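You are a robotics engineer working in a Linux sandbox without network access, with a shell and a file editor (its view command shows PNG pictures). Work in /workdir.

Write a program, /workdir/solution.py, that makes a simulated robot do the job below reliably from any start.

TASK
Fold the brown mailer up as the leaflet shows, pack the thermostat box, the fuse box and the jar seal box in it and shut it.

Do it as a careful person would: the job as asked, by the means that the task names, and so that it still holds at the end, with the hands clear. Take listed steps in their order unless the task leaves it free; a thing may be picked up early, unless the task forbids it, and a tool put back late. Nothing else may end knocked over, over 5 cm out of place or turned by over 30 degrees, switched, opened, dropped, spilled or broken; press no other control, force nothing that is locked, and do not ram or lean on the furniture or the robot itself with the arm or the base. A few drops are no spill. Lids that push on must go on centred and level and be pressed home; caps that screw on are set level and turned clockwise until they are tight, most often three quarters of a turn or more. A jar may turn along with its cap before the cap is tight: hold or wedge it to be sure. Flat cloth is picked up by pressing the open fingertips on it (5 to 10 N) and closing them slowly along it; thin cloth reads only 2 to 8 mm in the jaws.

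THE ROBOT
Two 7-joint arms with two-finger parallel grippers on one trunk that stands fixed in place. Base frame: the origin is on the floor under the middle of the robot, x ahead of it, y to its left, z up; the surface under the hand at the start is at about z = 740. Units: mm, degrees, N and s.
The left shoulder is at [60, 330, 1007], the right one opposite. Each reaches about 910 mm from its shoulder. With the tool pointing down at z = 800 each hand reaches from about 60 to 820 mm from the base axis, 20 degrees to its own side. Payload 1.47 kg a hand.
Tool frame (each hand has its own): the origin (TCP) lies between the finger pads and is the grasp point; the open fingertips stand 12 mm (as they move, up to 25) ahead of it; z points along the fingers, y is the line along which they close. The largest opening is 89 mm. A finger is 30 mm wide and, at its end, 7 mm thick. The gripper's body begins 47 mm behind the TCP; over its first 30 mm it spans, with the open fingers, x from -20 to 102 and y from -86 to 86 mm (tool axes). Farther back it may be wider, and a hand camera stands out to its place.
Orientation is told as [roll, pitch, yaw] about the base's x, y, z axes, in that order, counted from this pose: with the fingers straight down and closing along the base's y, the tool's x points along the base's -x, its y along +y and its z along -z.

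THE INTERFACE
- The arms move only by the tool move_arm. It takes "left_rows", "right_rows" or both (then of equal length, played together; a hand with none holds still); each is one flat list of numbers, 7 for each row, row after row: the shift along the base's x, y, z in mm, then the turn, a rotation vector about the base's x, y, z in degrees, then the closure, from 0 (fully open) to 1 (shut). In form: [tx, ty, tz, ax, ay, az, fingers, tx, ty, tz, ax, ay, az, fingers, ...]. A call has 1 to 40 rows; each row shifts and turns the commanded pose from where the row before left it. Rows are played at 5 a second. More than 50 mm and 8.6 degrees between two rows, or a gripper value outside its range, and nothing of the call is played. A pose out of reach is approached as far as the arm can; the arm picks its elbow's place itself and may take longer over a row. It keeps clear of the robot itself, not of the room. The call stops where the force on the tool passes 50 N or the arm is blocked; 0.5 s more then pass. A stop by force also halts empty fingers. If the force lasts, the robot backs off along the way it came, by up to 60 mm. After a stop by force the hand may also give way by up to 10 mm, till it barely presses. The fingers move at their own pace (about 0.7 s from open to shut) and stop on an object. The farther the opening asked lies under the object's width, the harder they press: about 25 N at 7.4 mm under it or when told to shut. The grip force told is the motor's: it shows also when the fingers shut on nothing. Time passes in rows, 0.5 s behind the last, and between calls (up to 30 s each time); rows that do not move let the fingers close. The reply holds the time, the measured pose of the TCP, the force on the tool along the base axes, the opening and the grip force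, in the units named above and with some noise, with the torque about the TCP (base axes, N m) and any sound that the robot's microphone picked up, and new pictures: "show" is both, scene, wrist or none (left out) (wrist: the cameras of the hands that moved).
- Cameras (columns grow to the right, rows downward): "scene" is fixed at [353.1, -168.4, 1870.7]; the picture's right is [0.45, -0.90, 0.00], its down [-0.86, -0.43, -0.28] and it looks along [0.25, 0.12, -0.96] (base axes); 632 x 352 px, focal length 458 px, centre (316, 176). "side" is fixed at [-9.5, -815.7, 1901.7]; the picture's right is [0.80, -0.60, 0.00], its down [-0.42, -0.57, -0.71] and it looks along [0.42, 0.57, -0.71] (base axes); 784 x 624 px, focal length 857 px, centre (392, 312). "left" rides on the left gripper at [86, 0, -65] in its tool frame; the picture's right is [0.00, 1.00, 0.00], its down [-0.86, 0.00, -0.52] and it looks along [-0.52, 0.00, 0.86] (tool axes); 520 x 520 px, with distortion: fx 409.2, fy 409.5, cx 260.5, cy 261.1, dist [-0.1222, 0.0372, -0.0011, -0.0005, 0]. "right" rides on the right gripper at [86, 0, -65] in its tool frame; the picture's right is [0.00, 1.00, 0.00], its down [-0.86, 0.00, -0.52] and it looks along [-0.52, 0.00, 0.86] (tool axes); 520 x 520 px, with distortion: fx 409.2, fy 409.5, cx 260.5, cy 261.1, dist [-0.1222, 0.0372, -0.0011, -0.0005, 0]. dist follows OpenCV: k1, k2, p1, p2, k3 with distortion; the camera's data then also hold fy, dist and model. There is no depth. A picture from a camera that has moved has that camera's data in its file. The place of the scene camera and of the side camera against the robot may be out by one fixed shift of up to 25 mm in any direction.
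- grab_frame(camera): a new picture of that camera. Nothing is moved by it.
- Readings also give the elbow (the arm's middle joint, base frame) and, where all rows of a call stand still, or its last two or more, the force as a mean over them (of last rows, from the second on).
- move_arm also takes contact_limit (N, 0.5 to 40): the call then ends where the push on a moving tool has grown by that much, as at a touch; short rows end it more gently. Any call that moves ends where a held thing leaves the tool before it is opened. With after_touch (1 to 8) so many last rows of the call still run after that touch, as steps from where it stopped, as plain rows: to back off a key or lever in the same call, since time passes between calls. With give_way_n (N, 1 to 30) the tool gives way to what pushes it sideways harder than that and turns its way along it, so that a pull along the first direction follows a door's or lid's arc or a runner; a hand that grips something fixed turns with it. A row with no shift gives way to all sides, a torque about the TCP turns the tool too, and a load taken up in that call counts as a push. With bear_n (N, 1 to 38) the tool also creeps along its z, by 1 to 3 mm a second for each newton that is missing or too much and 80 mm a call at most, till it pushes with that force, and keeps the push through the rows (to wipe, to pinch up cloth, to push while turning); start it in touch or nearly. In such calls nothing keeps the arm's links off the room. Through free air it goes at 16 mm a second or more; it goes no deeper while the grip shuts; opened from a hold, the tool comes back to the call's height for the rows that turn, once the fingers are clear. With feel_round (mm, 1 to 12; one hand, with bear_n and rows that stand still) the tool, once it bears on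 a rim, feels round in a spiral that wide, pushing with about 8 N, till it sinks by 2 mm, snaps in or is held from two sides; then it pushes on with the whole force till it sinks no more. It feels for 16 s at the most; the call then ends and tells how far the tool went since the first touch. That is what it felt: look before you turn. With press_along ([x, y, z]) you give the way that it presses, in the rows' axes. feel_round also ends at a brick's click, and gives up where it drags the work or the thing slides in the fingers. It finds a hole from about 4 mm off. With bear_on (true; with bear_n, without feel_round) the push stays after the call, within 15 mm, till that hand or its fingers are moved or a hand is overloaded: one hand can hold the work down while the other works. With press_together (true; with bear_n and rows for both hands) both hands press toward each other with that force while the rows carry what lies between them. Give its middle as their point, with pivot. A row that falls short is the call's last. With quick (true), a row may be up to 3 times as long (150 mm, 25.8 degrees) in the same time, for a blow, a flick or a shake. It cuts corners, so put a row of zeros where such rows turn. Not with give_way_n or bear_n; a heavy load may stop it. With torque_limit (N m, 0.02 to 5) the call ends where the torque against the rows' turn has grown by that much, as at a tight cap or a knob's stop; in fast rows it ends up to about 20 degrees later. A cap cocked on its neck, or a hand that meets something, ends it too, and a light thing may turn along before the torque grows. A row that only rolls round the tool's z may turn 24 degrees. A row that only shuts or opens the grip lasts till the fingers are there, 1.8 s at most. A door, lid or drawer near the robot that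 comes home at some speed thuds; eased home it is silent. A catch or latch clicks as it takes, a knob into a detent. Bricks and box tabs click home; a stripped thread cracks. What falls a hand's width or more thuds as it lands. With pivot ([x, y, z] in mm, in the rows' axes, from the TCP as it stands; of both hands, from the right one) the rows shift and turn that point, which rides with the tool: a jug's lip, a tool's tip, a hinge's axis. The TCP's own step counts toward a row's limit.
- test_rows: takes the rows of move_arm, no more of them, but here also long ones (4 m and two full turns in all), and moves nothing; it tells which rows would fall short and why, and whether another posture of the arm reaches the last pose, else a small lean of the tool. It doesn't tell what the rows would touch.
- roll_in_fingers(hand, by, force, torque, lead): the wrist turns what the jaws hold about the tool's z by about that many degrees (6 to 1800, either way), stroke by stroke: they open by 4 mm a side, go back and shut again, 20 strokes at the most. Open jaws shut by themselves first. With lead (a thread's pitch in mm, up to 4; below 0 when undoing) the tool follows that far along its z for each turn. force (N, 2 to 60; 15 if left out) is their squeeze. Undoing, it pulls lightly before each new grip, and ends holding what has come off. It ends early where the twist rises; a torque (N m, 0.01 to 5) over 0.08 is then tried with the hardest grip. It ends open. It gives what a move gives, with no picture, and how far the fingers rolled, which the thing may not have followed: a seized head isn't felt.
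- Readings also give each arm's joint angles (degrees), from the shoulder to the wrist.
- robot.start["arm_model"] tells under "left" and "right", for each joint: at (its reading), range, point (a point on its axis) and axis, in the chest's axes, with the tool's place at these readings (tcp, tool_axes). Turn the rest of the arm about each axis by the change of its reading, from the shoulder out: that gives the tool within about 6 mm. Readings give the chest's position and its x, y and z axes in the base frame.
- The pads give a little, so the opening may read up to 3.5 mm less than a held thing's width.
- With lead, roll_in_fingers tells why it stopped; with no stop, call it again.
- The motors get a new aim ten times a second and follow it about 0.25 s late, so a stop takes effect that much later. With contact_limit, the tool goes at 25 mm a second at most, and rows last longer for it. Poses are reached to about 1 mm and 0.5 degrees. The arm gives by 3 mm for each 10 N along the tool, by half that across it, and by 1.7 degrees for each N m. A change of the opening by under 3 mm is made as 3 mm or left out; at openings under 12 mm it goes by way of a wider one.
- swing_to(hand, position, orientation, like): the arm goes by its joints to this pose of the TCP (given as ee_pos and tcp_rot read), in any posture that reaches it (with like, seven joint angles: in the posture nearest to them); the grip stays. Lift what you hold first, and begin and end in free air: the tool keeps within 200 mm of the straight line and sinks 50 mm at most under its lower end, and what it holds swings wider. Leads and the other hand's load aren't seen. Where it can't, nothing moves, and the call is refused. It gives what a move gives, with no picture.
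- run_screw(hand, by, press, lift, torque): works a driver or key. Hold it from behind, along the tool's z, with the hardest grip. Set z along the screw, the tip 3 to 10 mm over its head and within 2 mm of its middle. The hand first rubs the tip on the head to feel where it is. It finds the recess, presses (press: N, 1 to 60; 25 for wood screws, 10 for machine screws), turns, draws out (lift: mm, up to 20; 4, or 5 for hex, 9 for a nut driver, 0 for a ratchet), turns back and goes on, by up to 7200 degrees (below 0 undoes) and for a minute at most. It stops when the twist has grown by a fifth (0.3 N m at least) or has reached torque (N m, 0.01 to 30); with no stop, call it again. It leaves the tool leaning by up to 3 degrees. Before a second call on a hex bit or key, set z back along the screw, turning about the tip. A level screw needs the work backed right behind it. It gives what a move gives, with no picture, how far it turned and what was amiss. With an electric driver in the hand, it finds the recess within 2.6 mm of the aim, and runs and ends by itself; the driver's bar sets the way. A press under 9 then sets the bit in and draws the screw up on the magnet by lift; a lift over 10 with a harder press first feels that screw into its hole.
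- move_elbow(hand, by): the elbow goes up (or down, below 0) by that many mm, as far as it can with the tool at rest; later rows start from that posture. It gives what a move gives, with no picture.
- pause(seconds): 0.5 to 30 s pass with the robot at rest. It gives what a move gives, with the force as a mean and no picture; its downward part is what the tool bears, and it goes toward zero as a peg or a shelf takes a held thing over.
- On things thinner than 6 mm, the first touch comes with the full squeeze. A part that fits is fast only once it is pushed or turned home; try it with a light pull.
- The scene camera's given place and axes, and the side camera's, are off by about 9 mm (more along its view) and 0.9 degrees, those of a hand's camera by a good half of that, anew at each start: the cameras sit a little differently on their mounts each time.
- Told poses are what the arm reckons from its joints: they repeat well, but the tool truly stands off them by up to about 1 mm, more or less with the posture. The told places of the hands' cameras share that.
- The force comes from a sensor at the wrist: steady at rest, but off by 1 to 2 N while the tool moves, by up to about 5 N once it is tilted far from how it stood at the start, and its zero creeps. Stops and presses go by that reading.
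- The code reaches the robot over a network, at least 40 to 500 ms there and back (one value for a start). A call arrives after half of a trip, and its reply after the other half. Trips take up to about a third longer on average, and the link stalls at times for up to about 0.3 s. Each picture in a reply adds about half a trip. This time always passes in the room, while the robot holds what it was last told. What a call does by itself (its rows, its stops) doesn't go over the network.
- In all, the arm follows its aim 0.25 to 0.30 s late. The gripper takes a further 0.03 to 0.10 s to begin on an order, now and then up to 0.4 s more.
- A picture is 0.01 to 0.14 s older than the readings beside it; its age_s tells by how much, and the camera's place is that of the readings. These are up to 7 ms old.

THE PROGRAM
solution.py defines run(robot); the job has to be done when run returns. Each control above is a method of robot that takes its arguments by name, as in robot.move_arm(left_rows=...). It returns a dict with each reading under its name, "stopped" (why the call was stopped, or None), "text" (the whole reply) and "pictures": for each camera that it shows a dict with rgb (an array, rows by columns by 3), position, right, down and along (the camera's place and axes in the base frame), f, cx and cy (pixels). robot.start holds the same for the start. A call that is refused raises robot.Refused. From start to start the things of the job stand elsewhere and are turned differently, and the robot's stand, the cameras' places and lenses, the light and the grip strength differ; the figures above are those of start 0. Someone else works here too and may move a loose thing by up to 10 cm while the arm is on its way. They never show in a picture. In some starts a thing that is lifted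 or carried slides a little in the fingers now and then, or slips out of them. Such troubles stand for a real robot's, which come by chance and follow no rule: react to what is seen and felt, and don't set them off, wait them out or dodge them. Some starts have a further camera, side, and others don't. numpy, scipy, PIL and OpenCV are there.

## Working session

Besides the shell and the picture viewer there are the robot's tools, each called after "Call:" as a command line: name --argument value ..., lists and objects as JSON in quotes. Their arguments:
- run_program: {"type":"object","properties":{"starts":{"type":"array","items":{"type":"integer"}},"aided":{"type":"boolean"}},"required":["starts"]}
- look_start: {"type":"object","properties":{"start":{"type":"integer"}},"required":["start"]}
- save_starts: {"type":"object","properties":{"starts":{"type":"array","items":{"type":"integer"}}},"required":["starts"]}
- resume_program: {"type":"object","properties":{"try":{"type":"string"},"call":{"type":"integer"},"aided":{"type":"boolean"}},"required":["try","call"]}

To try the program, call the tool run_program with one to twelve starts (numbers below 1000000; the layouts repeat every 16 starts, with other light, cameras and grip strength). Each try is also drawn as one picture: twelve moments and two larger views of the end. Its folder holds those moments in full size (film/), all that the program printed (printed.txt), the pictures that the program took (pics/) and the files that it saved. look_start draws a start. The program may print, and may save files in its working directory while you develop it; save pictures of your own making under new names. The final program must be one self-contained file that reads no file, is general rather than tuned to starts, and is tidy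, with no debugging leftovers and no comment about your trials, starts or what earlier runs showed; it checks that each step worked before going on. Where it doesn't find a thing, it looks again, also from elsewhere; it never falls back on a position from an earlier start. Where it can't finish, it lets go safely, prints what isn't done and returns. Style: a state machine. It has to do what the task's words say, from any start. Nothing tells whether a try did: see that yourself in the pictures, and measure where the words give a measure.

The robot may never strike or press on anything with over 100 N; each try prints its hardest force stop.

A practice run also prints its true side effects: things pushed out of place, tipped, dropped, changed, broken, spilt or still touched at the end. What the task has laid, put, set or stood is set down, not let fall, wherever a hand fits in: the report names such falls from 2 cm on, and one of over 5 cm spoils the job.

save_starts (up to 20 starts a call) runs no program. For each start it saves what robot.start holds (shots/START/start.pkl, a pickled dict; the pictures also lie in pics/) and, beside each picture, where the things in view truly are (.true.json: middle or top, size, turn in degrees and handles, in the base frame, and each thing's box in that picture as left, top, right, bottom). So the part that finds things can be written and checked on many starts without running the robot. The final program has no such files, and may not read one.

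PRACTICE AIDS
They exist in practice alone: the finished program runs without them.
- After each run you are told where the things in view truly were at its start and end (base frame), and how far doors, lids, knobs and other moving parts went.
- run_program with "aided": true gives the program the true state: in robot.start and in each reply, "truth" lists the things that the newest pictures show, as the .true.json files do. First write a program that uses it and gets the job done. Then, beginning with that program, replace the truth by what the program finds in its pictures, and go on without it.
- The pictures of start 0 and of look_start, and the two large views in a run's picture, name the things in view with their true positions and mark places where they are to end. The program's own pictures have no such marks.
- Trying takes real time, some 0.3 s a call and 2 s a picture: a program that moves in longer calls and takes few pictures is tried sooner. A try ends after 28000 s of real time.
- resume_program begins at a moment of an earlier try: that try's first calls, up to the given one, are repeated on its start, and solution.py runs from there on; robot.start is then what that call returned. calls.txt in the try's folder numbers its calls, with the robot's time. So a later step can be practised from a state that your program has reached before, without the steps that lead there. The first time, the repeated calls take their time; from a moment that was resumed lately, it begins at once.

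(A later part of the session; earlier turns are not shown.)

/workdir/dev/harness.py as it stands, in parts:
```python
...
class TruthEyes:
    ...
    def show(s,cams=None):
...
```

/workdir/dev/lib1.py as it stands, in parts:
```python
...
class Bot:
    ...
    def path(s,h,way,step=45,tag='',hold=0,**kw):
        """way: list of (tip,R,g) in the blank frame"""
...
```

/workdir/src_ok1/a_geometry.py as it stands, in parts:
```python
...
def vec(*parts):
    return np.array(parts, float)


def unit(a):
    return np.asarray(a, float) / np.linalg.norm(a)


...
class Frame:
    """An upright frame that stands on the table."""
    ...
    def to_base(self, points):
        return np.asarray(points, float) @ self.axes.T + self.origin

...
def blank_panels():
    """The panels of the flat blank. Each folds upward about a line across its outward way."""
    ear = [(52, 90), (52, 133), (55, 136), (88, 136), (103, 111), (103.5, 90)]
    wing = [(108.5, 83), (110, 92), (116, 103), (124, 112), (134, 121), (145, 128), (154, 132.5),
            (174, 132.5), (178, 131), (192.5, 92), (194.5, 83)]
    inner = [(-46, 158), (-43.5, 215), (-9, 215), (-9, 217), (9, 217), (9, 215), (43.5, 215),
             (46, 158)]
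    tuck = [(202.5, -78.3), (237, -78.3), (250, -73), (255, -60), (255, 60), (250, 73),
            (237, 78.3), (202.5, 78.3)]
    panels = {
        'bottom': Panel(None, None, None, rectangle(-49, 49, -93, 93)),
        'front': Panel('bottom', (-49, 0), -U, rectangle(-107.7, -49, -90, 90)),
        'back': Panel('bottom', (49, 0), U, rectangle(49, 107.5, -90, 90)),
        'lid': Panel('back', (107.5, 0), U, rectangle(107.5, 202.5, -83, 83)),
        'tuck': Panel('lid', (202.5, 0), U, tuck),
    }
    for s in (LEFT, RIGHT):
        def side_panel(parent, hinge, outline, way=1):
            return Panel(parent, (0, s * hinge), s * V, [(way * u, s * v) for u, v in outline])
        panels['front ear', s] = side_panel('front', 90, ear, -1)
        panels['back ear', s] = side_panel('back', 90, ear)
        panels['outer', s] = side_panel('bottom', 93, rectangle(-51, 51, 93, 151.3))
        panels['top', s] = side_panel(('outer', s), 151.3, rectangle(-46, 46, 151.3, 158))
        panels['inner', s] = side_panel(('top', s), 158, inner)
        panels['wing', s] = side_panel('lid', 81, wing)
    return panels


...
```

```bash
cd /workdir; cat > src/c_1fit.py <<'EOF'


# ---------------------------------------------------------------------------------- pictures

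class View:
    """One picture. Its colours are kept as warmth (red over blue), greenness and brightness."""

    def __init__(self, camera, picture):
        self.camera = camera
        self.position = np.array(picture['position'], float)
        self.axes = np.array([picture['right'], picture['down'], picture['along']], float).T
        self.focal = vec(picture['f'], picture.get('fy', picture['f']))
        self.centre = vec(picture['cx'], picture['cy']) - 0.5
        self.dist = np.array(picture.get('dist', np.zeros(5)), float)
        rgb = cv2.GaussianBlur(np.asarray(picture['rgb'], np.float32), (0, 0), 0.7)
        red, green, blue = np.log(rgb + 8).transpose(2, 0, 1)
        self.colour = np.dstack([red - blue, green - (red + blue) / 2, green])
        self.dark = np.maximum(red, green) < np.log(52)

    def mounted(self, state):
        """The camera's place and axes with the correction that the state holds for it."""
        fix = np.array([state.get((self.camera, i), 0.0) for i in range(6)])
        return (self.position + self.axes @ fix[:3],
                self.axes @ Rotation.from_rotvec(np.radians(fix[3:])).as_matrix())

    def project(self, points, state):
        position, axes = self.mounted(state)
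        seen = (points - position) @ axes
        flat = np.clip(seen[..., :2] / np.maximum(seen[..., 2:], 10.0), -2, 2)
        x, y = flat[..., 0], flat[..., 1]
        k1, k2, p1, p2, k3 = self.dist
        r2 = x * x + y * y
        scale = 1 + r2 * (k1 + r2 * (k2 + r2 * k3))
        return self.centre + self.focal * np.stack(
            [x * scale + 2 * p1 * x * y + p2 * (r2 + 2 * x * x),
             y * scale + 2 * p2 * x * y + p1 * (r2 + 2 * y * y)], -1)

    def shows(self, pixels, margin=0.0):
        return ((pixels >= margin) & (pixels <= vec(*self.dark.shape[::-1]) - 1 - margin)).all(-1)

    def cover(self, solids, state):
        """The mask of the pixels that convex solids cover."""
        mask = np.zeros(self.dark.shape, np.uint8)
        for points in solids:
            hull = cv2.convexHull(np.round(16 * self.project(points, state)).astype(np.int32))
            cv2.fillConvexPoly(mask, hull, 1, shift=4)
        return mask


def sample(image, pixels):
    return ndimage.map_coordinates(image, [pixels[..., 1], pixels[..., 0]], float, order=1, mode='nearest')


class Plan:
    """A grid of points on a level plane, to look at a picture from straight above."""

    def __init__(self, low, high, z, pitch):
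        self.low, self.z, self.pitch = np.asarray(low, float)[:2], z, pitch
        y, x = np.mgrid[low[1]:high[1]:pitch, low[0]:high[0]:pitch]
        self.points = np.dstack([x, y, np.full_like(x, z, float)])

    def colours(self, view, state):
        """The colours on the grid and where they are known."""
        pixels = view.project(self.points, state).astype(np.float32)
        return cv2.remap(view.colour, pixels, None, cv2.INTER_LINEAR), view.shows(pixels)

    def place(self, cell):
        return vec(*(self.low + self.pitch * np.asarray(cell, float)), self.z)


def prism(outline, low, high, pitch):
    """Points along the lower and the upper rim of a convex outline, and the rim's way at each."""
    corners = np.array(outline, float)
    rim = [(a + k * (b - a), unit(b - a)) for a, b in zip(corners, np.roll(corners, -1, 0))
           for k in np.linspace(0.02, 0.98, 2 + int(np.linalg.norm(b - a) / pitch))]
    return (np.array([(*point, z) for z in (low, high) for point, _ in rim]),
            np.array([(*way, 0) for _ in range(2) for _, way in rim]))


class Model:
    """A thing made of convex solids whose places follow from a state, a dict of numbers."""

    def __init__(self, prisms, pose_of):
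        self.prisms, self.pose_of = prisms, pose_of

    def placed(self, state):
        """The rim points of each solid in the base frame, and the rims' ways."""
        frame = Frame(state['x'], state['y'], state['z'], state['heading'])
        solids, ways = [], []
        for name, (points, way) in self.prisms.items():
            axes, shift = self.pose_of(name, state)
            solids.append(frame.to_base(points @ axes.T + shift))
            ways.append(way @ (frame.axes @ axes).T)
        return solids, np.vstack(ways)


def silhouette(view, solids, ways, state):
    """Which rim points lie on the outline in a view, their pixels and the outward normals."""
    points = np.vstack(solids)
    pixels = view.project(points, state)
    normals = (view.project(points + ways, state) - pixels) @ [[0, 1], [-1, 0]]
    normals /= np.linalg.norm(normals, axis=1, keepdims=True) + 1e-9
    mask = view.cover(solids, state)
    normals[sample(mask, pixels + 2 * normals) > 0.5] *= -1
    outer = np.max([sample(mask, pixels + k * normals) for k in (1.5, 3.5, 6)], axis=0) < 0.5
    chosen = np.flatnonzero(outer & view.shows(pixels, 8) & (sample(mask, pixels - 2 * normals) > 0.5))
    return chosen, pixels[chosen], normals[chosen]


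def find_edges(view, likeness, pixels, normals, reach):
    """How far along each normal the likeness falls from 1 to 0, whether it does, and if in sight."""
    offsets = np.arange(-reach - 3, reach + 4)
    line = pixels[:, None] + offsets[:, None] * normals[:, None]
    like, dark = sample(likeness, line), sample(view.dark.view(np.uint8), line) > 0.3
    fall = (like[:, :-4] + like[:, 1:-3] - like[:, 3:-1] - like[:, 4:]) / 2
    hidden = ndimage.maximum_filter1d(dark, 7, axis=1)[:, 2:-2]
    merit = np.where(hidden, 0, fall) * np.exp(-0.5 * (offsets[2:-2] / reach) ** 2)
    best, rows = 1 + np.argmax(merit[:, 1:-1], axis=1), np.arange(len(pixels))
    before, peak, after = (fall[rows, best + k] for k in (-1, 0, 1))
    between = np.clip(0.5 * (after - before) / np.maximum(2 * peak - before - after, 1e-3), -0.5, 0.5)
    return offsets[2 + best] + between, (peak > 0.35) & ~hidden[rows, best], ~hidden[:, reach + 1]


def fit(model, state, spreads, sights, reaches=(16, 12, 8, 5, 4, 3)):
    """Move a model's outline onto the edges that sights, pairs of a view and a likeness, show.

    spreads tells for each free number of the state how far off it may be. Returns the new state
    and the share of the outline in sight that was found in its place.
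    """
    keys, prior, state = list(spreads), state, {**dict.fromkeys(spreads, 0.0), **state}
    spread = np.array([spreads[key] for key in keys], float)
    for reach in reaches:
        solids, ways = model.placed(state)
        nudged = [{**state, key: state[key] + 0.05} for key in keys]
        moved = [np.vstack(model.placed(other)[0]) for other in nudged]
        slopes = [np.diag(1 / spread)]
        misses = [np.array([prior.get(key, 0.0) - state[key] for key in keys]) / spread]
        matched = in_sight = 0
        for view, likeness in sights:
            chosen, pixels, normals = silhouette(view, solids, ways, state)
            offset, found, clear = find_edges(view, likeness, pixels, normals, reach)
            weight = found / np.sqrt(1 + (4 * offset / reach) ** 2) / 2.0
            slopes.append(np.stack([((view.project(points[chosen], other) - pixels) * normals).sum(1)
                                    for points, other in zip(moved, nudged)], 1) / 0.05 * weight[:, None])
            misses.append(offset * weight)
            matched += np.sum(found & clear & (np.abs(offset) < 2.5))
            in_sight += np.sum(clear)
        step = np.linalg.lstsq(np.vstack(slopes), np.concatenate(misses), rcond=None)[0]
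        state.update({key: state[key] + change for key, change in zip(keys, step)})
    return state, matched / max(in_sight, 30)
EOF
python3 - <<'EOF'
p='/workdir/src/a_geometry.py'; s=open(p).read()
s=s.replace("""    inner = [(-46, 158), (-43.5, 215), (-9, 215), (-9, 217), (9, 217), (9, 215), (43.5, 215),
             (46, 158)]
""","""    inner = [(-46, 158), (-43.5, 215), (43.5, 215), (46, 158)]
""")
open(p,'w').write(s)
EOF
cat > dev/lab.py <<'EOF'
"""offline loader: exec the sources, helpers to draw"""
import glob,json,pickle,numpy as np,cv2
G={}
for f in ['a_geometry','b_hands']+[p.split('/')[-1][:-3] for p in sorted(glob.glob('/workdir/src/c_*.py'))]:
    exec(compile(open(f'/workdir/src/{f}.py').read(),f,'exec'),G)
globals().update({k:v for k,v in G.items() if not k.startswith('__')})
np.set_printoptions(precision=1,suppress=True,linewidth=200)
def shot(st):
    s=pickle.load(open(f'/workdir/shots/{st}/start.pkl','rb')); T={}
    for f in glob.glob(f'/workdir/shots/{st}/pics/*.true.json'):
        for t in json.load(open(f))['things']: T[t['name']]=t
    return s,T
def load(path):
    p=json.load(open(path[:-4]+'.json')); p['rgb']=cv2.imread(path)[...,::-1].copy()
    v=View(path[:-4].split('_')[-1],p); v.rgb=p['rgb']; return v
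def overlay(view,model,state,likeness=None,k=1):
    im=cv2.resize(view.rgb[...,::-1].copy(),None,fx=k,fy=k,interpolation=cv2.INTER_CUBIC)
    solids,ways=model.placed(state); ch,px,n=silhouette(view,solids,ways,state)
    if likeness is not None: off,found,clear=find_edges(view,likeness,px,n,3)
    for i,p in enumerate(px):
        c=(255,0,0) if likeness is None else (0,255,0) if found[i] and abs(off[i])<2.5 else (0,0,255) if clear[i] else (255,255,0)
        cv2.circle(im,tuple(np.round(((p+.5)*k-.5)*16).astype(int)),20,c,-1,cv2.LINE_AA,4)
    return im
EOF
```

```text
(no output)
```

```bash
cd /workdir; wc -l src/*.py dev/*.py; cat src/a_geometry.py
```

```text
  134 src/a_geometry.py
  228 src/b_hands.py
  150 src/c_1fit.py
  224 src/d_job.py
   47 src/e_pack.py
   84 src/f_lid.py
   48 dev/harness.py
   27 dev/kin.py
   23 dev/lab.py
   32 dev/lib0.py
   75 dev/lib1.py
   99 dev/model.py
   12 dev/tile.py
   24 dev/vis0.py
 1207 total
"""Fold a FEFCO 0427 mailer, pack three small boxes into it and shut it.

Places are given in the mailer's frame unless told otherwise: u runs from the front wall to the
back wall, v to the left and w up from the table, with the origin under the middle of the bottom.
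Units are mm, degrees and N.
"""
import re
from collections import namedtuple

import cv2
import numpy as np
from scipy import ndimage, optimize
from scipy.spatial.transform import Rotation


class StepFailed(Exception):
    """A step of the job did not work."""


# ---------------------------------------------------------------------------------- geometry

U, V, W = np.eye(3)
FINGERS_DOWN = np.diag([-1.0, 1.0, -1.0])
LEFT, RIGHT = 1, -1


def vec(*parts):
    return np.array(parts, float)


def unit(a):
    return np.asarray(a, float) / np.linalg.norm(a)


def cos_sin(angle):
    return np.cos(np.radians(angle)), np.sin(np.radians(angle))


def wrap(angle, period=360.0):
    return (angle + period / 2) % period - period / 2


def azimuth(a):
    return np.degrees(np.arctan2(a[1], a[0]))


def turn(axis, angle):
    return Rotation.from_rotvec(unit(axis) * np.radians(angle)).as_matrix()


def upright(yaw, toward=0.0, lean=0.0):
    """Tool axes for fingers that point down, the gripper's body leaning toward an azimuth."""
    c, s = cos_sin(toward)
    return turn((-s, c, 0), lean) @ turn(W, yaw) @ FINGERS_DOWN


class Frame:
    """An upright frame that stands on the table."""

    def __init__(self, x, y, z, heading):
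        self.origin = vec(x, y, z)
        self.heading = wrap(heading)
        self.axes = turn(W, heading)

    def to_base(self, points):
        return np.asarray(points, float) @ self.axes.T + self.origin

    def from_base(self, points):
        return (np.asarray(points, float) - self.origin) @ self.axes


# ---------------------------------------------------------------------------------- the blank

CARD = 2.8
Panel = namedtuple('Panel', 'parent hinge outward outline')


def rectangle(u0, u1, v0, v1):
    return [(u0, v0), (u1, v0), (u1, v1), (u0, v1)]


def blank_panels():
    """The panels of the flat blank. Each folds upward about a line across its outward way."""
    ear = [(52, 90), (52, 133), (55, 136), (88, 136), (103, 111), (103.5, 90)]
    wing = [(108.5, 83), (110, 92), (116, 103), (124, 112), (134, 121), (145, 128), (154, 132.5),
            (174, 132.5), (178, 131), (192.5, 92), (194.5, 83)]
    inner = [(-46, 158), (-43.5, 215), (43.5, 215), (46, 158)]
    tuck = [(202.5, -78.3), (237, -78.3), (250, -73), (255, -60), (255, 60), (250, 73),
            (237, 78.3), (202.5, 78.3)]
    panels = {
        'bottom': Panel(None, None, None, rectangle(-49, 49, -93, 93)),
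        'front': Panel('bottom', (-49, 0), -U, rectangle(-107.7, -49, -90, 90)),
        'back': Panel('bottom', (49, 0), U, rectangle(49, 107.5, -90, 90)),
        'lid': Panel('back', (107.5, 0), U, rectangle(107.5, 202.5, -83, 83)),
        'tuck': Panel('lid', (202.5, 0), U, tuck),
    }
    for s in (LEFT, RIGHT):
        def side_panel(parent, hinge, outline, way=1):
            return Panel(parent, (0, s * hinge), s * V, [(way * u, s * v) for u, v in outline])
        panels['front ear', s] = side_panel('front', 90, ear, -1)
        panels['back ear', s] = side_panel('back', 90, ear)
        panels['outer', s] = side_panel('bottom', 93, rectangle(-51, 51, 93, 151.3))
        panels['top', s] = side_panel(('outer', s), 151.3, rectangle(-46, 46, 151.3, 158))
        panels['inner', s] = side_panel(('top', s), 158, inner)
        panels['wing', s] = side_panel('lid', 81, wing)
    return panels


PANELS = blank_panels()


def panel_pose(name, folds):
    """The turn and the shift that take a panel from the flat blank to its folded place."""
    panel = PANELS[name]
    if panel.parent is None:
        return np.eye(3), np.zeros(3)
    axes, shift = panel_pose(panel.parent, folds)
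    hinge = vec(*panel.hinge, CARD / 2)
    fold = turn(np.cross(panel.outward, W), folds.get(name, 0.0))
    return axes @ fold, shift + axes @ (hinge - fold @ hinge)


def panel_point(name, folds, u, v, above=0.0):
    """Where a point of the flat blank lies once it is folded; above is from the card's middle."""
    axes, shift = panel_pose(name, folds)
    return axes @ vec(u, v, CARD / 2 + above) + shift


# ---------------------------------------------------------------------------------- the contents

Kind = namedtuple('Kind', 'length width height slot')
ITEMS = {'thermostat box': Kind(76, 28, 17, 5), 'fuse box': Kind(46, 34, 16, 45),
         'jar seal box': Kind(50, 44, 16, -40)}
Item = namedtuple('Item', 'foot yaw')
```

```bash
cd /workdir; cat src/c_1fit.py dev/lab.py
```

```text
# ---------------------------------------------------------------------------------- pictures

class View:
    """One picture. Its colours are kept as warmth (red over blue), greenness and brightness."""

    def __init__(self, camera, picture):
        self.camera = camera
        self.position = np.array(picture['position'], float)
        self.axes = np.array([picture['right'], picture['down'], picture['along']], float).T
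        self.focal = vec(picture['f'], picture.get('fy', picture['f']))
        self.centre = vec(picture['cx'], picture['cy']) - 0.5
        self.dist = np.array(picture.get('dist', np.zeros(5)), float)
        rgb = cv2.GaussianBlur(np.asarray(picture['rgb'], np.float32), (0, 0), 0.7)
        red, green, blue = np.log(rgb + 8).transpose(2, 0, 1)
        self.colour = np.dstack([red - blue, green - (red + blue) / 2, green])
        self.dark = np.maximum(red, green) < np.log(52)

    def mounted(self, state):
        """The camera's place and axes with the correction that the state holds for it."""
        fix = np.array([state.get((self.camera, i), 0.0) for i in range(6)])
        return (self.position + self.axes @ fix[:3],
                self.axes @ Rotation.from_rotvec(np.radians(fix[3:])).as_matrix())

    def project(self, points, state):
        position, axes = self.mounted(state)
        seen = (points - position) @ axes
        flat = np.clip(seen[..., :2] / np.maximum(seen[..., 2:], 10.0), -2, 2)
        x, y = flat[..., 0], flat[..., 1]
        k1, k2, p1, p2, k3 = self.dist
        r2 = x * x + y * y
        scale = 1 + r2 * (k1 + r2 * (k2 + r2 * k3))
        return self.centre + self.focal * np.stack(
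            [x * scale + 2 * p1 * x * y + p2 * (r2 + 2 * x * x),
             y * scale + 2 * p2 * x * y + p1 * (r2 + 2 * y * y)], -1)

    def shows(self, pixels, margin=0.0):
        return ((pixels >= margin) & (pixels <= vec(*self.dark.shape[::-1]) - 1 - margin)).all(-1)

    def cover(self, solids, state):
        """The mask of the pixels that convex solids cover."""
        mask = np.zeros(self.dark.shape, np.uint8)
        for points in solids:
            hull = cv2.convexHull(np.round(16 * self.project(points, state)).astype(np.int32))
            cv2.fillConvexPoly(mask, hull, 1, shift=4)
        return mask


def sample(image, pixels):
    return ndimage.map_coordinates(image, [pixels[..., 1], pixels[..., 0]], float, order=1, mode='nearest')


class Plan:
    """A grid of points on a level plane, to look at a picture from straight above."""

    def __init__(self, low, high, z, pitch):
        self.low, self.z, self.pitch = np.asarray(low, float)[:2], z, pitch
        y, x = np.mgrid[low[1]:high[1]:pitch, low[0]:high[0]:pitch]
        self.points = np.dstack([x, y, np.full_like(x, z, float)])

    def colours(self, view, state):
        """The colours on the grid and where they are known."""
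        pixels = view.project(self.points, state).astype(np.float32)
        return cv2.remap(view.colour, pixels, None, cv2.INTER_LINEAR), view.shows(pixels)

    def place(self, cell):
        return vec(*(self.low + self.pitch * np.asarray(cell, float)), self.z)


def prism(outline, low, high, pitch):
    """Points along the lower and the upper rim of a convex outline, and the rim's way at each."""
    corners = np.array(outline, float)
    rim = [(a + k * (b - a), unit(b - a)) for a, b in zip(corners, np.roll(corners, -1, 0))
           for k in np.linspace(0.02, 0.98, 2 + int(np.linalg.norm(b - a) / pitch))]
    return (np.array([(*point, z) for z in (low, high) for point, _ in rim]),
            np.array([(*way, 0) for _ in range(2) for _, way in rim]))


class Model:
    """A thing made of convex solids whose places follow from a state, a dict of numbers."""

    def __init__(self, prisms, pose_of):
        self.prisms, self.pose_of = prisms, pose_of

    def placed(self, state):
        """The rim points of each solid in the base frame, and the rims' ways."""
        frame = Frame(state['x'], state['y'], state['z'], state['heading'])
        solids, ways = [], []
        for name, (points, way) in self.prisms.items():
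            axes, shift = self.pose_of(name, state)
            solids.append(frame.to_base(points @ axes.T + shift))
            ways.append(way @ (frame.axes @ axes).T)
        return solids, np.vstack(ways)


def silhouette(view, solids, ways, state):
    """Which rim points lie on the outline in a view, their pixels and the outward normals."""
    points = np.vstack(solids)
    pixels = view.project(points, state)
    normals = (view.project(points + ways, state) - pixels) @ [[0, 1], [-1, 0]]
    normals /= np.linalg.norm(normals, axis=1, keepdims=True) + 1e-9
    mask = view.cover(solids, state)
    normals[sample(mask, pixels + 2 * normals) > 0.5] *= -1
    outer = np.max([sample(mask, pixels + k * normals) for k in (1.5, 3.5, 6)], axis=0) < 0.5
    chosen = np.flatnonzero(outer & view.shows(pixels, 8) & (sample(mask, pixels - 2 * normals) > 0.5))
    return chosen, pixels[chosen], normals[chosen]


def find_edges(view, likeness, pixels, normals, reach):
    """How far along each normal the likeness falls from 1 to 0, whether it does, and if in sight."""
    offsets = np.arange(-reach - 3, reach + 4)
    line = pixels[:, None] + offsets[:, None] * normals[:, None]
    like, dark = sample(likeness, line), sample(view.dark.view(np.uint8), line) > 0.3
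    fall = (like[:, :-4] + like[:, 1:-3] - like[:, 3:-1] - like[:, 4:]) / 2
    hidden = ndimage.maximum_filter1d(dark, 7, axis=1)[:, 2:-2]
    merit = np.where(hidden, 0, fall) * np.exp(-0.5 * (offsets[2:-2] / reach) ** 2)
    best, rows = 1 + np.argmax(merit[:, 1:-1], axis=1), np.arange(len(pixels))
    before, peak, after = (fall[rows, best + k] for k in (-1, 0, 1))
    between = np.clip(0.5 * (after - before) / np.maximum(2 * peak - before - after, 1e-3), -0.5, 0.5)
    return offsets[2 + best] + between, (peak > 0.35) & ~hidden[rows, best], ~hidden[:, reach + 1]


def fit(model, state, spreads, sights, reaches=(16, 12, 8, 5, 4, 3)):
    """Move a model's outline onto the edges that sights, pairs of a view and a likeness, show.

    spreads tells for each free number of the state how far off it may be. Returns the new state
    and the share of the outline in sight that was found in its place.
    """
    keys, prior, state = list(spreads), state, {**dict.fromkeys(spreads, 0.0), **state}
    spread = np.array([spreads[key] for key in keys], float)
    for reach in reaches:
        solids, ways = model.placed(state)
        nudged = [{**state, key: state[key] + 0.05} for key in keys]
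        moved = [np.vstack(model.placed(other)[0]) for other in nudged]
        slopes = [np.diag(1 / spread)]
        misses = [np.array([prior.get(key, 0.0) - state[key] for key in keys]) / spread]
        matched = in_sight = 0
        for view, likeness in sights:
            chosen, pixels, normals = silhouette(view, solids, ways, state)
            offset, found, clear = find_edges(view, likeness, pixels, normals, reach)
            weight = found / np.sqrt(1 + (4 * offset / reach) ** 2) / 2.0
            slopes.append(np.stack([((view.project(points[chosen], other) - pixels) * normals).sum(1)
                                    for points, other in zip(moved, nudged)], 1) / 0.05 * weight[:, None])
            misses.append(offset * weight)
            matched += np.sum(found & clear & (np.abs(offset) < 2.5))
            in_sight += np.sum(clear)
        step = np.linalg.lstsq(np.vstack(slopes), np.concatenate(misses), rcond=None)[0]
        state.update({key: state[key] + change for key, change in zip(keys, step)})
    return state, matched / max(in_sight, 30)
"""offline loader: exec the sources, helpers to draw"""
import glob,json,pickle,numpy as np,cv2
G={}
for f in ['a_geometry','b_hands']+[p.split('/')[-1][:-3] for p in sorted(glob.glob('/workdir/src/c_*.py'))]:
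    exec(compile(open(f'/workdir/src/{f}.py').read(),f,'exec'),G)
globals().update({k:v for k,v in G.items() if not k.startswith('__')})
np.set_printoptions(precision=1,suppress=True,linewidth=200)
def shot(st):
    s=pickle.load(open(f'/workdir/shots/{st}/start.pkl','rb')); T={}
    for f in glob.glob(f'/workdir/shots/{st}/pics/*.true.json'):
        for t in json.load(open(f))['things']: T[t['name']]=t
    return s,T
def load(path):
    p=json.load(open(path[:-4]+'.json')); p['rgb']=cv2.imread(path)[...,::-1].copy()
    v=View(path[:-4].split('_')[-1],p); v.rgb=p['rgb']; return v
def overlay(view,model,state,likeness=None,k=1):
    im=cv2.resize(view.rgb[...,::-1].copy(),None,fx=k,fy=k,interpolation=cv2.INTER_CUBIC)
    solids,ways=model.placed(state); ch,px,n=silhouette(view,solids,ways,state)
    if likeness is not None: off,found,clear=find_edges(view,likeness,px,n,3)
    for i,p in enumerate(px):
        c=(255,0,0) if likeness is None else (0,255,0) if found[i] and abs(off[i])<2.5 else (0,0,255) if clear[i] else (255,255,0)
        cv2.circle(im,tuple(np.round(((p+.5)*k-.5)*16).astype(int)),20,c,-1,cv2.LINE_AA,4)
    return im
```

```bash
cd /workdir; cat src/b_hands.py dev/harness.py build.sh
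```

```text
# ---------------------------------------------------------------------------------- the hands

FULL_GAP = 88.7
FINGER_END = 6.5
Pose = namedtuple('Pose', 'tip axes gap')
Pose.__doc__ = """The middle between the fingertips, the tool's axes and the opening."""


def tip_ahead(gap):
    """How far the fingertips stand ahead of the TCP at an opening."""
    return np.sqrt(55.0 ** 2 - (gap / 2 - 8.6) ** 2) - 30.0


def pad_on(point, axes, gap, push, depth=0.0):
    """The pose with the pad that faces along push on the point, that deep behind its tip."""
    facing = axes[:, 1] * np.sign(axes[:, 1] @ push)
    return Pose(point + facing * gap / 2 + axes[:, 2] * depth, axes, gap)


def back_on(point, axes, push, depth=0.0):
    """The pose of the shut fingers with the back of one on the point, that deep behind its tip."""
    facing = axes[:, 1] * np.sign(axes[:, 1] @ push)
    return Pose(point - facing * FINGER_END + axes[:, 2] * depth, axes, 0.0)


def pad_tip(pose, push):
    """The tip of the pad that faces along push."""
    return pose.tip - pose.axes[:, 1] * np.sign(pose.axes[:, 1] @ push) * pose.gap / 2


def shifted(pose, by):
    return pose._replace(tip=pose.tip + by)


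def turned(pose, axis, angle, about=(0.0, 0.0, 0.0)):
    spin = turn(axis, angle)
    return Pose(spin @ (pose.tip - about) + about, spin @ pose.axes, pose.gap)


def drawn_back(pose, by):
    return shifted(pose, -by * pose.axes[:, 2])


class Rig:
    """The robot, its latest reply and the frame in which poses are told."""

    def __init__(self, robot):
        self.robot = robot
        self.reply = robot.start
        self.frame = Frame(0, 0, 740, 0)
        self.left = Hand(self, 'left', LEFT)
        self.right = Hand(self, 'right', RIGHT)
        self.sounds = []

    def play(self, rows, **options):
        """Play rows for one hand or both. Returns why they ended early, or None, and in which row."""
        count = len(next(iter(rows.values())))
        for first in range(0, count, 40):
            flat = {hand.name + '_rows': [float(x) for row in its[first:first + 40] for x in row]
                    for hand, its in rows.items()}
            self.reply = self.robot.move_arm(**flat, **options)
            text = self.reply['text']
            self.sounds += [line for line in text.split('\n') if line.startswith('heard')]
            ended = self.reply['stopped'] or ('out of reach' if 'out of reach' in text else None)
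            if ended:
                for hand in rows:
                    hand.take_measured_pose()
                row = re.search(r'row (\d+)', ended)
                return ended, first + (int(row.group(1)) if row else 1)
        return None, count


class Hand:
    """One arm. It keeps the commanded pose, from which the rows of the next move start."""

    def __init__(self, rig, name, side):
        self.rig, self.name, self.side = rig, name, side
        self.shoulder = vec(60, side * 330, 1007)
        self.take_measured_pose()
        self.gap = self.opening if self.opening > 4 else 0.0
        self.zero = np.zeros(3)
        self.holds = False

    def reading(self, what):
        return np.array(self.rig.reply[f'{self.name}_{what}'], float)

    def measured_axes(self):
        return Rotation.from_euler('xyz', self.reading('tcp_rot'), True).as_matrix() @ FINGERS_DOWN

    def take_measured_pose(self):
        self.tcp, self.axes = self.reading('ee_pos'), self.measured_axes()

    def in_frame(self, tcp, axes):
        frame = self.rig.frame
        tip = frame.from_base(tcp + tip_ahead(self.gap) * axes[:, 2])
        return Pose(tip, frame.axes.T @ axes, self.gap)

    @property
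    def pose(self):
        return self.in_frame(self.tcp, self.axes)

    @property
    def measured(self):
        return self.in_frame(self.reading('ee_pos'), self.measured_axes())

    @property
    def opening(self):
        return float(min(self.reading('finger_gap'), FULL_GAP))

    @property
    def force(self):
        """The force on the tool, counted from the last call of tare."""
        return (self.reading('wrist_force') - self.zero) @ self.rig.frame.axes

    def tare(self):
        self.wait(0.4)
        self.zero = self.reading('wrist_force')

    def rows(self, poses, step, hold=0, spin_step=8.0):
        """Rows that lead through the poses, and how many of them each pose took."""
        frame, rows, taken = self.rig.frame, [], []
        for pose in poses:
            axes = frame.axes @ pose.axes
            tcp = frame.to_base(pose.tip) - tip_ahead(pose.gap) * axes[:, 2]
            shift = tcp - self.tcp
            spin = Rotation.from_matrix(axes @ self.axes.T).as_rotvec(degrees=True)
            n = int(np.ceil(max(np.linalg.norm(shift) / step, np.linalg.norm(spin) / spin_step,
                                abs(pose.gap - self.gap) / 22.0, 1) - 1e-6))
            for gap in np.linspace(self.gap, pose.gap, n + 1)[1:]:
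                rows.append([*shift / n, *spin / n, np.clip(1 - gap / FULL_GAP, 0, 1)])
            taken.append(n)
            self.tcp, self.axes, self.gap = tcp, axes, pose.gap
        rows += [[0] * 6 + [np.clip(1 - self.gap / FULL_GAP, 0, 1)]] * hold
        return rows, taken

    def try_move(self, *poses, step=45.0, hold=0, **options):
        """Go through the poses. Returns why the move ended early, or None.

        The robot also stops when a flap that only brushed the jaws leaves them: that is no reason.
        """
        for _ in range(4):
            rows, taken = self.rows(poses, step, hold)
            ended, played = self.rig.play({self: rows}, **options)
            if self.holds or 'left the tool' not in (ended or ''):
                break
            poses = poses[min(np.searchsorted(np.cumsum(taken), played), len(poses) - 1):]
        return ended

    def move(self, *poses, **options):
        ended = self.try_move(*poses, **options)
        if ended:
            raise StepFailed(f'the {self.name} hand stopped: {ended}')

    def shift(self, by, **options):
        self.move(shifted(self.pose, by), **options)

    def lift_off(self, by):
        """Leave a pressed place."""
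        self.shift(by, hold=1)
        self.take_measured_pose()

    def wait(self, seconds, **options):
        self.move(hold=int(np.ceil(seconds * 5)), **options)

    def set_gap(self, gap):
        self.move(self.pose._replace(gap=gap), hold=2)

    def touch(self, way, force=3.0, step=1.5):
        """Feel along a way. Returns whether something was met."""
        ended = self.try_move(shifted(self.pose, way), step=step, contact_limit=force)
        if ended == 'out of reach':
            raise StepFailed(f'the {self.name} hand cannot reach')
        return ended is not None

    def bear(self, way, force, *poses, **options):
        """Press along a way with a force, while going through the poses if there are any."""
        way = self.rig.frame.axes @ unit(way)
        self.move(*poses, bear_n=force, press_along=[float(x) for x in way], **options)
        give = force * (0.15 + 0.15 * (way @ self.axes[:, 2]) ** 2)
        self.tcp = self.tcp + way * (way @ (self.reading('ee_pos') - self.tcp) + give)

    def lean_and_roll(self, pose):
        """A pose's lean as a rotation vector, and its roll from where the wrist has its stop."""
        frame = self.rig.frame
        back = -pose.axes[:, 2]
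        across = np.cross(W, back)
        lean = across / max(np.linalg.norm(across), 1e-9) * np.arccos(np.clip(back[2], -1, 1))
        level = Rotation.from_rotvec(-lean).as_matrix() @ pose.axes
        wrist = pose.tip + 250 * back - frame.from_base(self.shoulder)
        return lean, azimuth(wrist) + (azimuth(-level[:, 0]) - azimuth(wrist)) % 360

    def way_to(self, goal, height):
        """Poses that lead to the goal over the given height, the wrist rolling the way it can."""
        start = self.pose
        a = vec(*start.tip[:2], max(height, start.tip[2]))
        b = vec(*goal.tip[:2], max(height, goal.tip[2]))
        (lean_a, roll_a), (lean_b, roll_b) = self.lean_and_roll(start), self.lean_and_roll(goal)
        roll_b += 360 * np.round((self.bearing(start) - self.bearing(goal)
                                  + wrap(self.bearing(goal) - self.bearing(start))) / 360)
        count = int(np.ceil(max(np.linalg.norm(b - a) / 38, 1,
                                (abs(roll_b - roll_a) + np.degrees(np.linalg.norm(lean_b - lean_a))) / 7.8)))
        poses = [start._replace(tip=a)]
        for k in np.linspace(0, 1, count + 1)[1:]:
            lean = Rotation.from_rotvec(lean_a + k * (lean_b - lean_a)).as_matrix()
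            poses.append(Pose(a + k * (b - a), lean @ upright(roll_a + k * (roll_b - roll_a)),
                              start.gap + k * (goal.gap - start.gap)))
        return poses + [goal]

    def bearing(self, pose):
        """The azimuth of the wrist as seen from the shoulder."""
        return azimuth(pose.tip - 250 * pose.axes[:, 2] - self.rig.frame.from_base(self.shoulder))

    def travel(self, goal, height=0.0):
        """Go to a pose in free air, and make up for what is left between it and the hand."""
        self.move(*self.way_to(goal, height), hold=2)
        self.take_measured_pose()
        if np.linalg.norm(self.pose.tip - goal.tip) > 1.0:
            self.move(goal, hold=1)

    def reaches(self, poses):
        """Whether the arm could go through the poses."""
        state = self.tcp, self.axes, self.gap
        rows, _ = self.rows(poses[:-2][::int(np.ceil(len(poses) / 18))] + poses[-2:], 400.0, spin_step=90.0)
        self.tcp, self.axes, self.gap = state
        reply = self.rig.robot.test_rows(**{self.name + '_rows': [float(x) for row in rows for x in row]})
        return 'every row is in reach' in reply['text']


# ================================================================= DEV ONLY
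import sys, pickle
np.set_printoptions(precision=1, suppress=True, linewidth=200)
SHORT={'front wall':'F','back wall':'B','right front ear':'eRF','left front ear':'eLF','right back ear':'eRB','left back ear':'eLB','right outer wall':'RO','right wall top':'RT','right inner wall':'RI','left outer wall':'LO','left wall top':'LT','left inner wall':'LI','lid':'LID','tuck flap':'TK','right lid wing':'wR','left lid wing':'wL'}
KEY={'TK':'tuck','F':'front','B':'back','LID':'lid','eRF':('front ear',-1),'eLF':('front ear',1),'eRB':('back ear',-1),'eLB':('back ear',1),'RO':('outer',-1),'RT':('top',-1),'RI':('inner',-1),'LO':('outer',1),'LT':('top',1),'LI':('inner',1),'wR':('wing',-1),'wL':('wing',1)}
class TruthEyes:
    def __init__(s, rig):
        s.rig=rig; s.folds={}; s.T={}; s.n=0; s.quiet=()
        s.cams=('side',) if True else ('scene',)
        s.take(rig.robot.start.get('truth') or [])
    def take(s,truth):
        for t in truth:
            s.T[t['name']]=t
            if 'now' in t and t['name'].startswith('brown mailer'):
                k=SHORT.get(t['name'][13:],t['name'][13:]); s.folds[KEY.get(k,'tuck' if 'tuck' in k else k)]=t['now']
    def show(s,cams=None):
        seen={}
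        for c in cams or s.cams:
            try: r=s.rig.robot.grab_frame(camera=c)
            except s.rig.robot.Refused: s.cams=('scene',); r=s.rig.robot.grab_frame(camera='scene')
            s.take(r['truth']); seen.update({t['name']:t for t in r['truth']})
        m=s.T.get('brown mailer')
        for n in ITEMS if 'items' not in s.quiet else ():
            if n in seen and m and np.hypot(*(np.array(seen[n]['centre'])-m['centre'])[:2])<120:
                f=Frame(*m['centre'][:2],740,m['yaw']+90); print('   ITEM',n,f.from_base(seen[n]['centre']),wrap(seen[n]['yaw']-f.heading,180),seen[n]['tilt'])
        print('   TRUTH',f"[{m['centre']} h{m['yaw']+90} t{m['tilt']}]" if m else '',' '.join(f"{SHORT.get(n[13:],n[13:])}={t['now']:.0f}" for n,t in sorted(seen.items()) if 'now' in t and abs(t['now'])>0.3 and SHORT.get(n[13:]) not in s.quiet))
    def locate(s,*a,**k):
        s.show(); s.set()
    def set(s):
        m=s.T['brown mailer']; s.rig.frame=Frame(m['centre'][0],m['centre'][1],740,m['yaw']+90)
    def item(s,name):
        t=s.T[name]; f=s.rig.frame
        return Item(f.from_base(vec(*t['centre'][:2],t['foot_top_z'][0])),t['yaw']-f.heading)
    def working_place(s): return WORK
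    def edge_place(s): return EDGE
def _note(self,tag,hand=None):
    r=self.rig.reply; snd=self.rig.sounds; self.rig.sounds=[]
    if hand is None: print(tag,r['time_s'],snd or ''); return
    print(f"{tag} t={r['time_s']:.0f} {hand.name[0]} tip",hand.measured.tip,'F',hand.force,'gap',r[hand.name+'_finger_gap'],snd or '')
Job.note=_note
def dev_job(robot):
    global Eyes
    Eyes=TruthEyes
    j=Job(robot)
    if 'brown mailer' not in j.eyes.T or robot.start['time_s']>0: j.eyes.show()
    j.eyes.set(); return j
#!/bin/bash
# usage: build.sh  < run() text
cd /workdir; cat src/a_geometry.py src/b_hands.py $(ls src/c_*.py 2>/dev/null) src/d_job.py $(ls src/[e-h]_*.py) dev/harness.py - > solution.py; python3 -c "import ast;ast.parse(open('/workdir/solution.py').read())"
```

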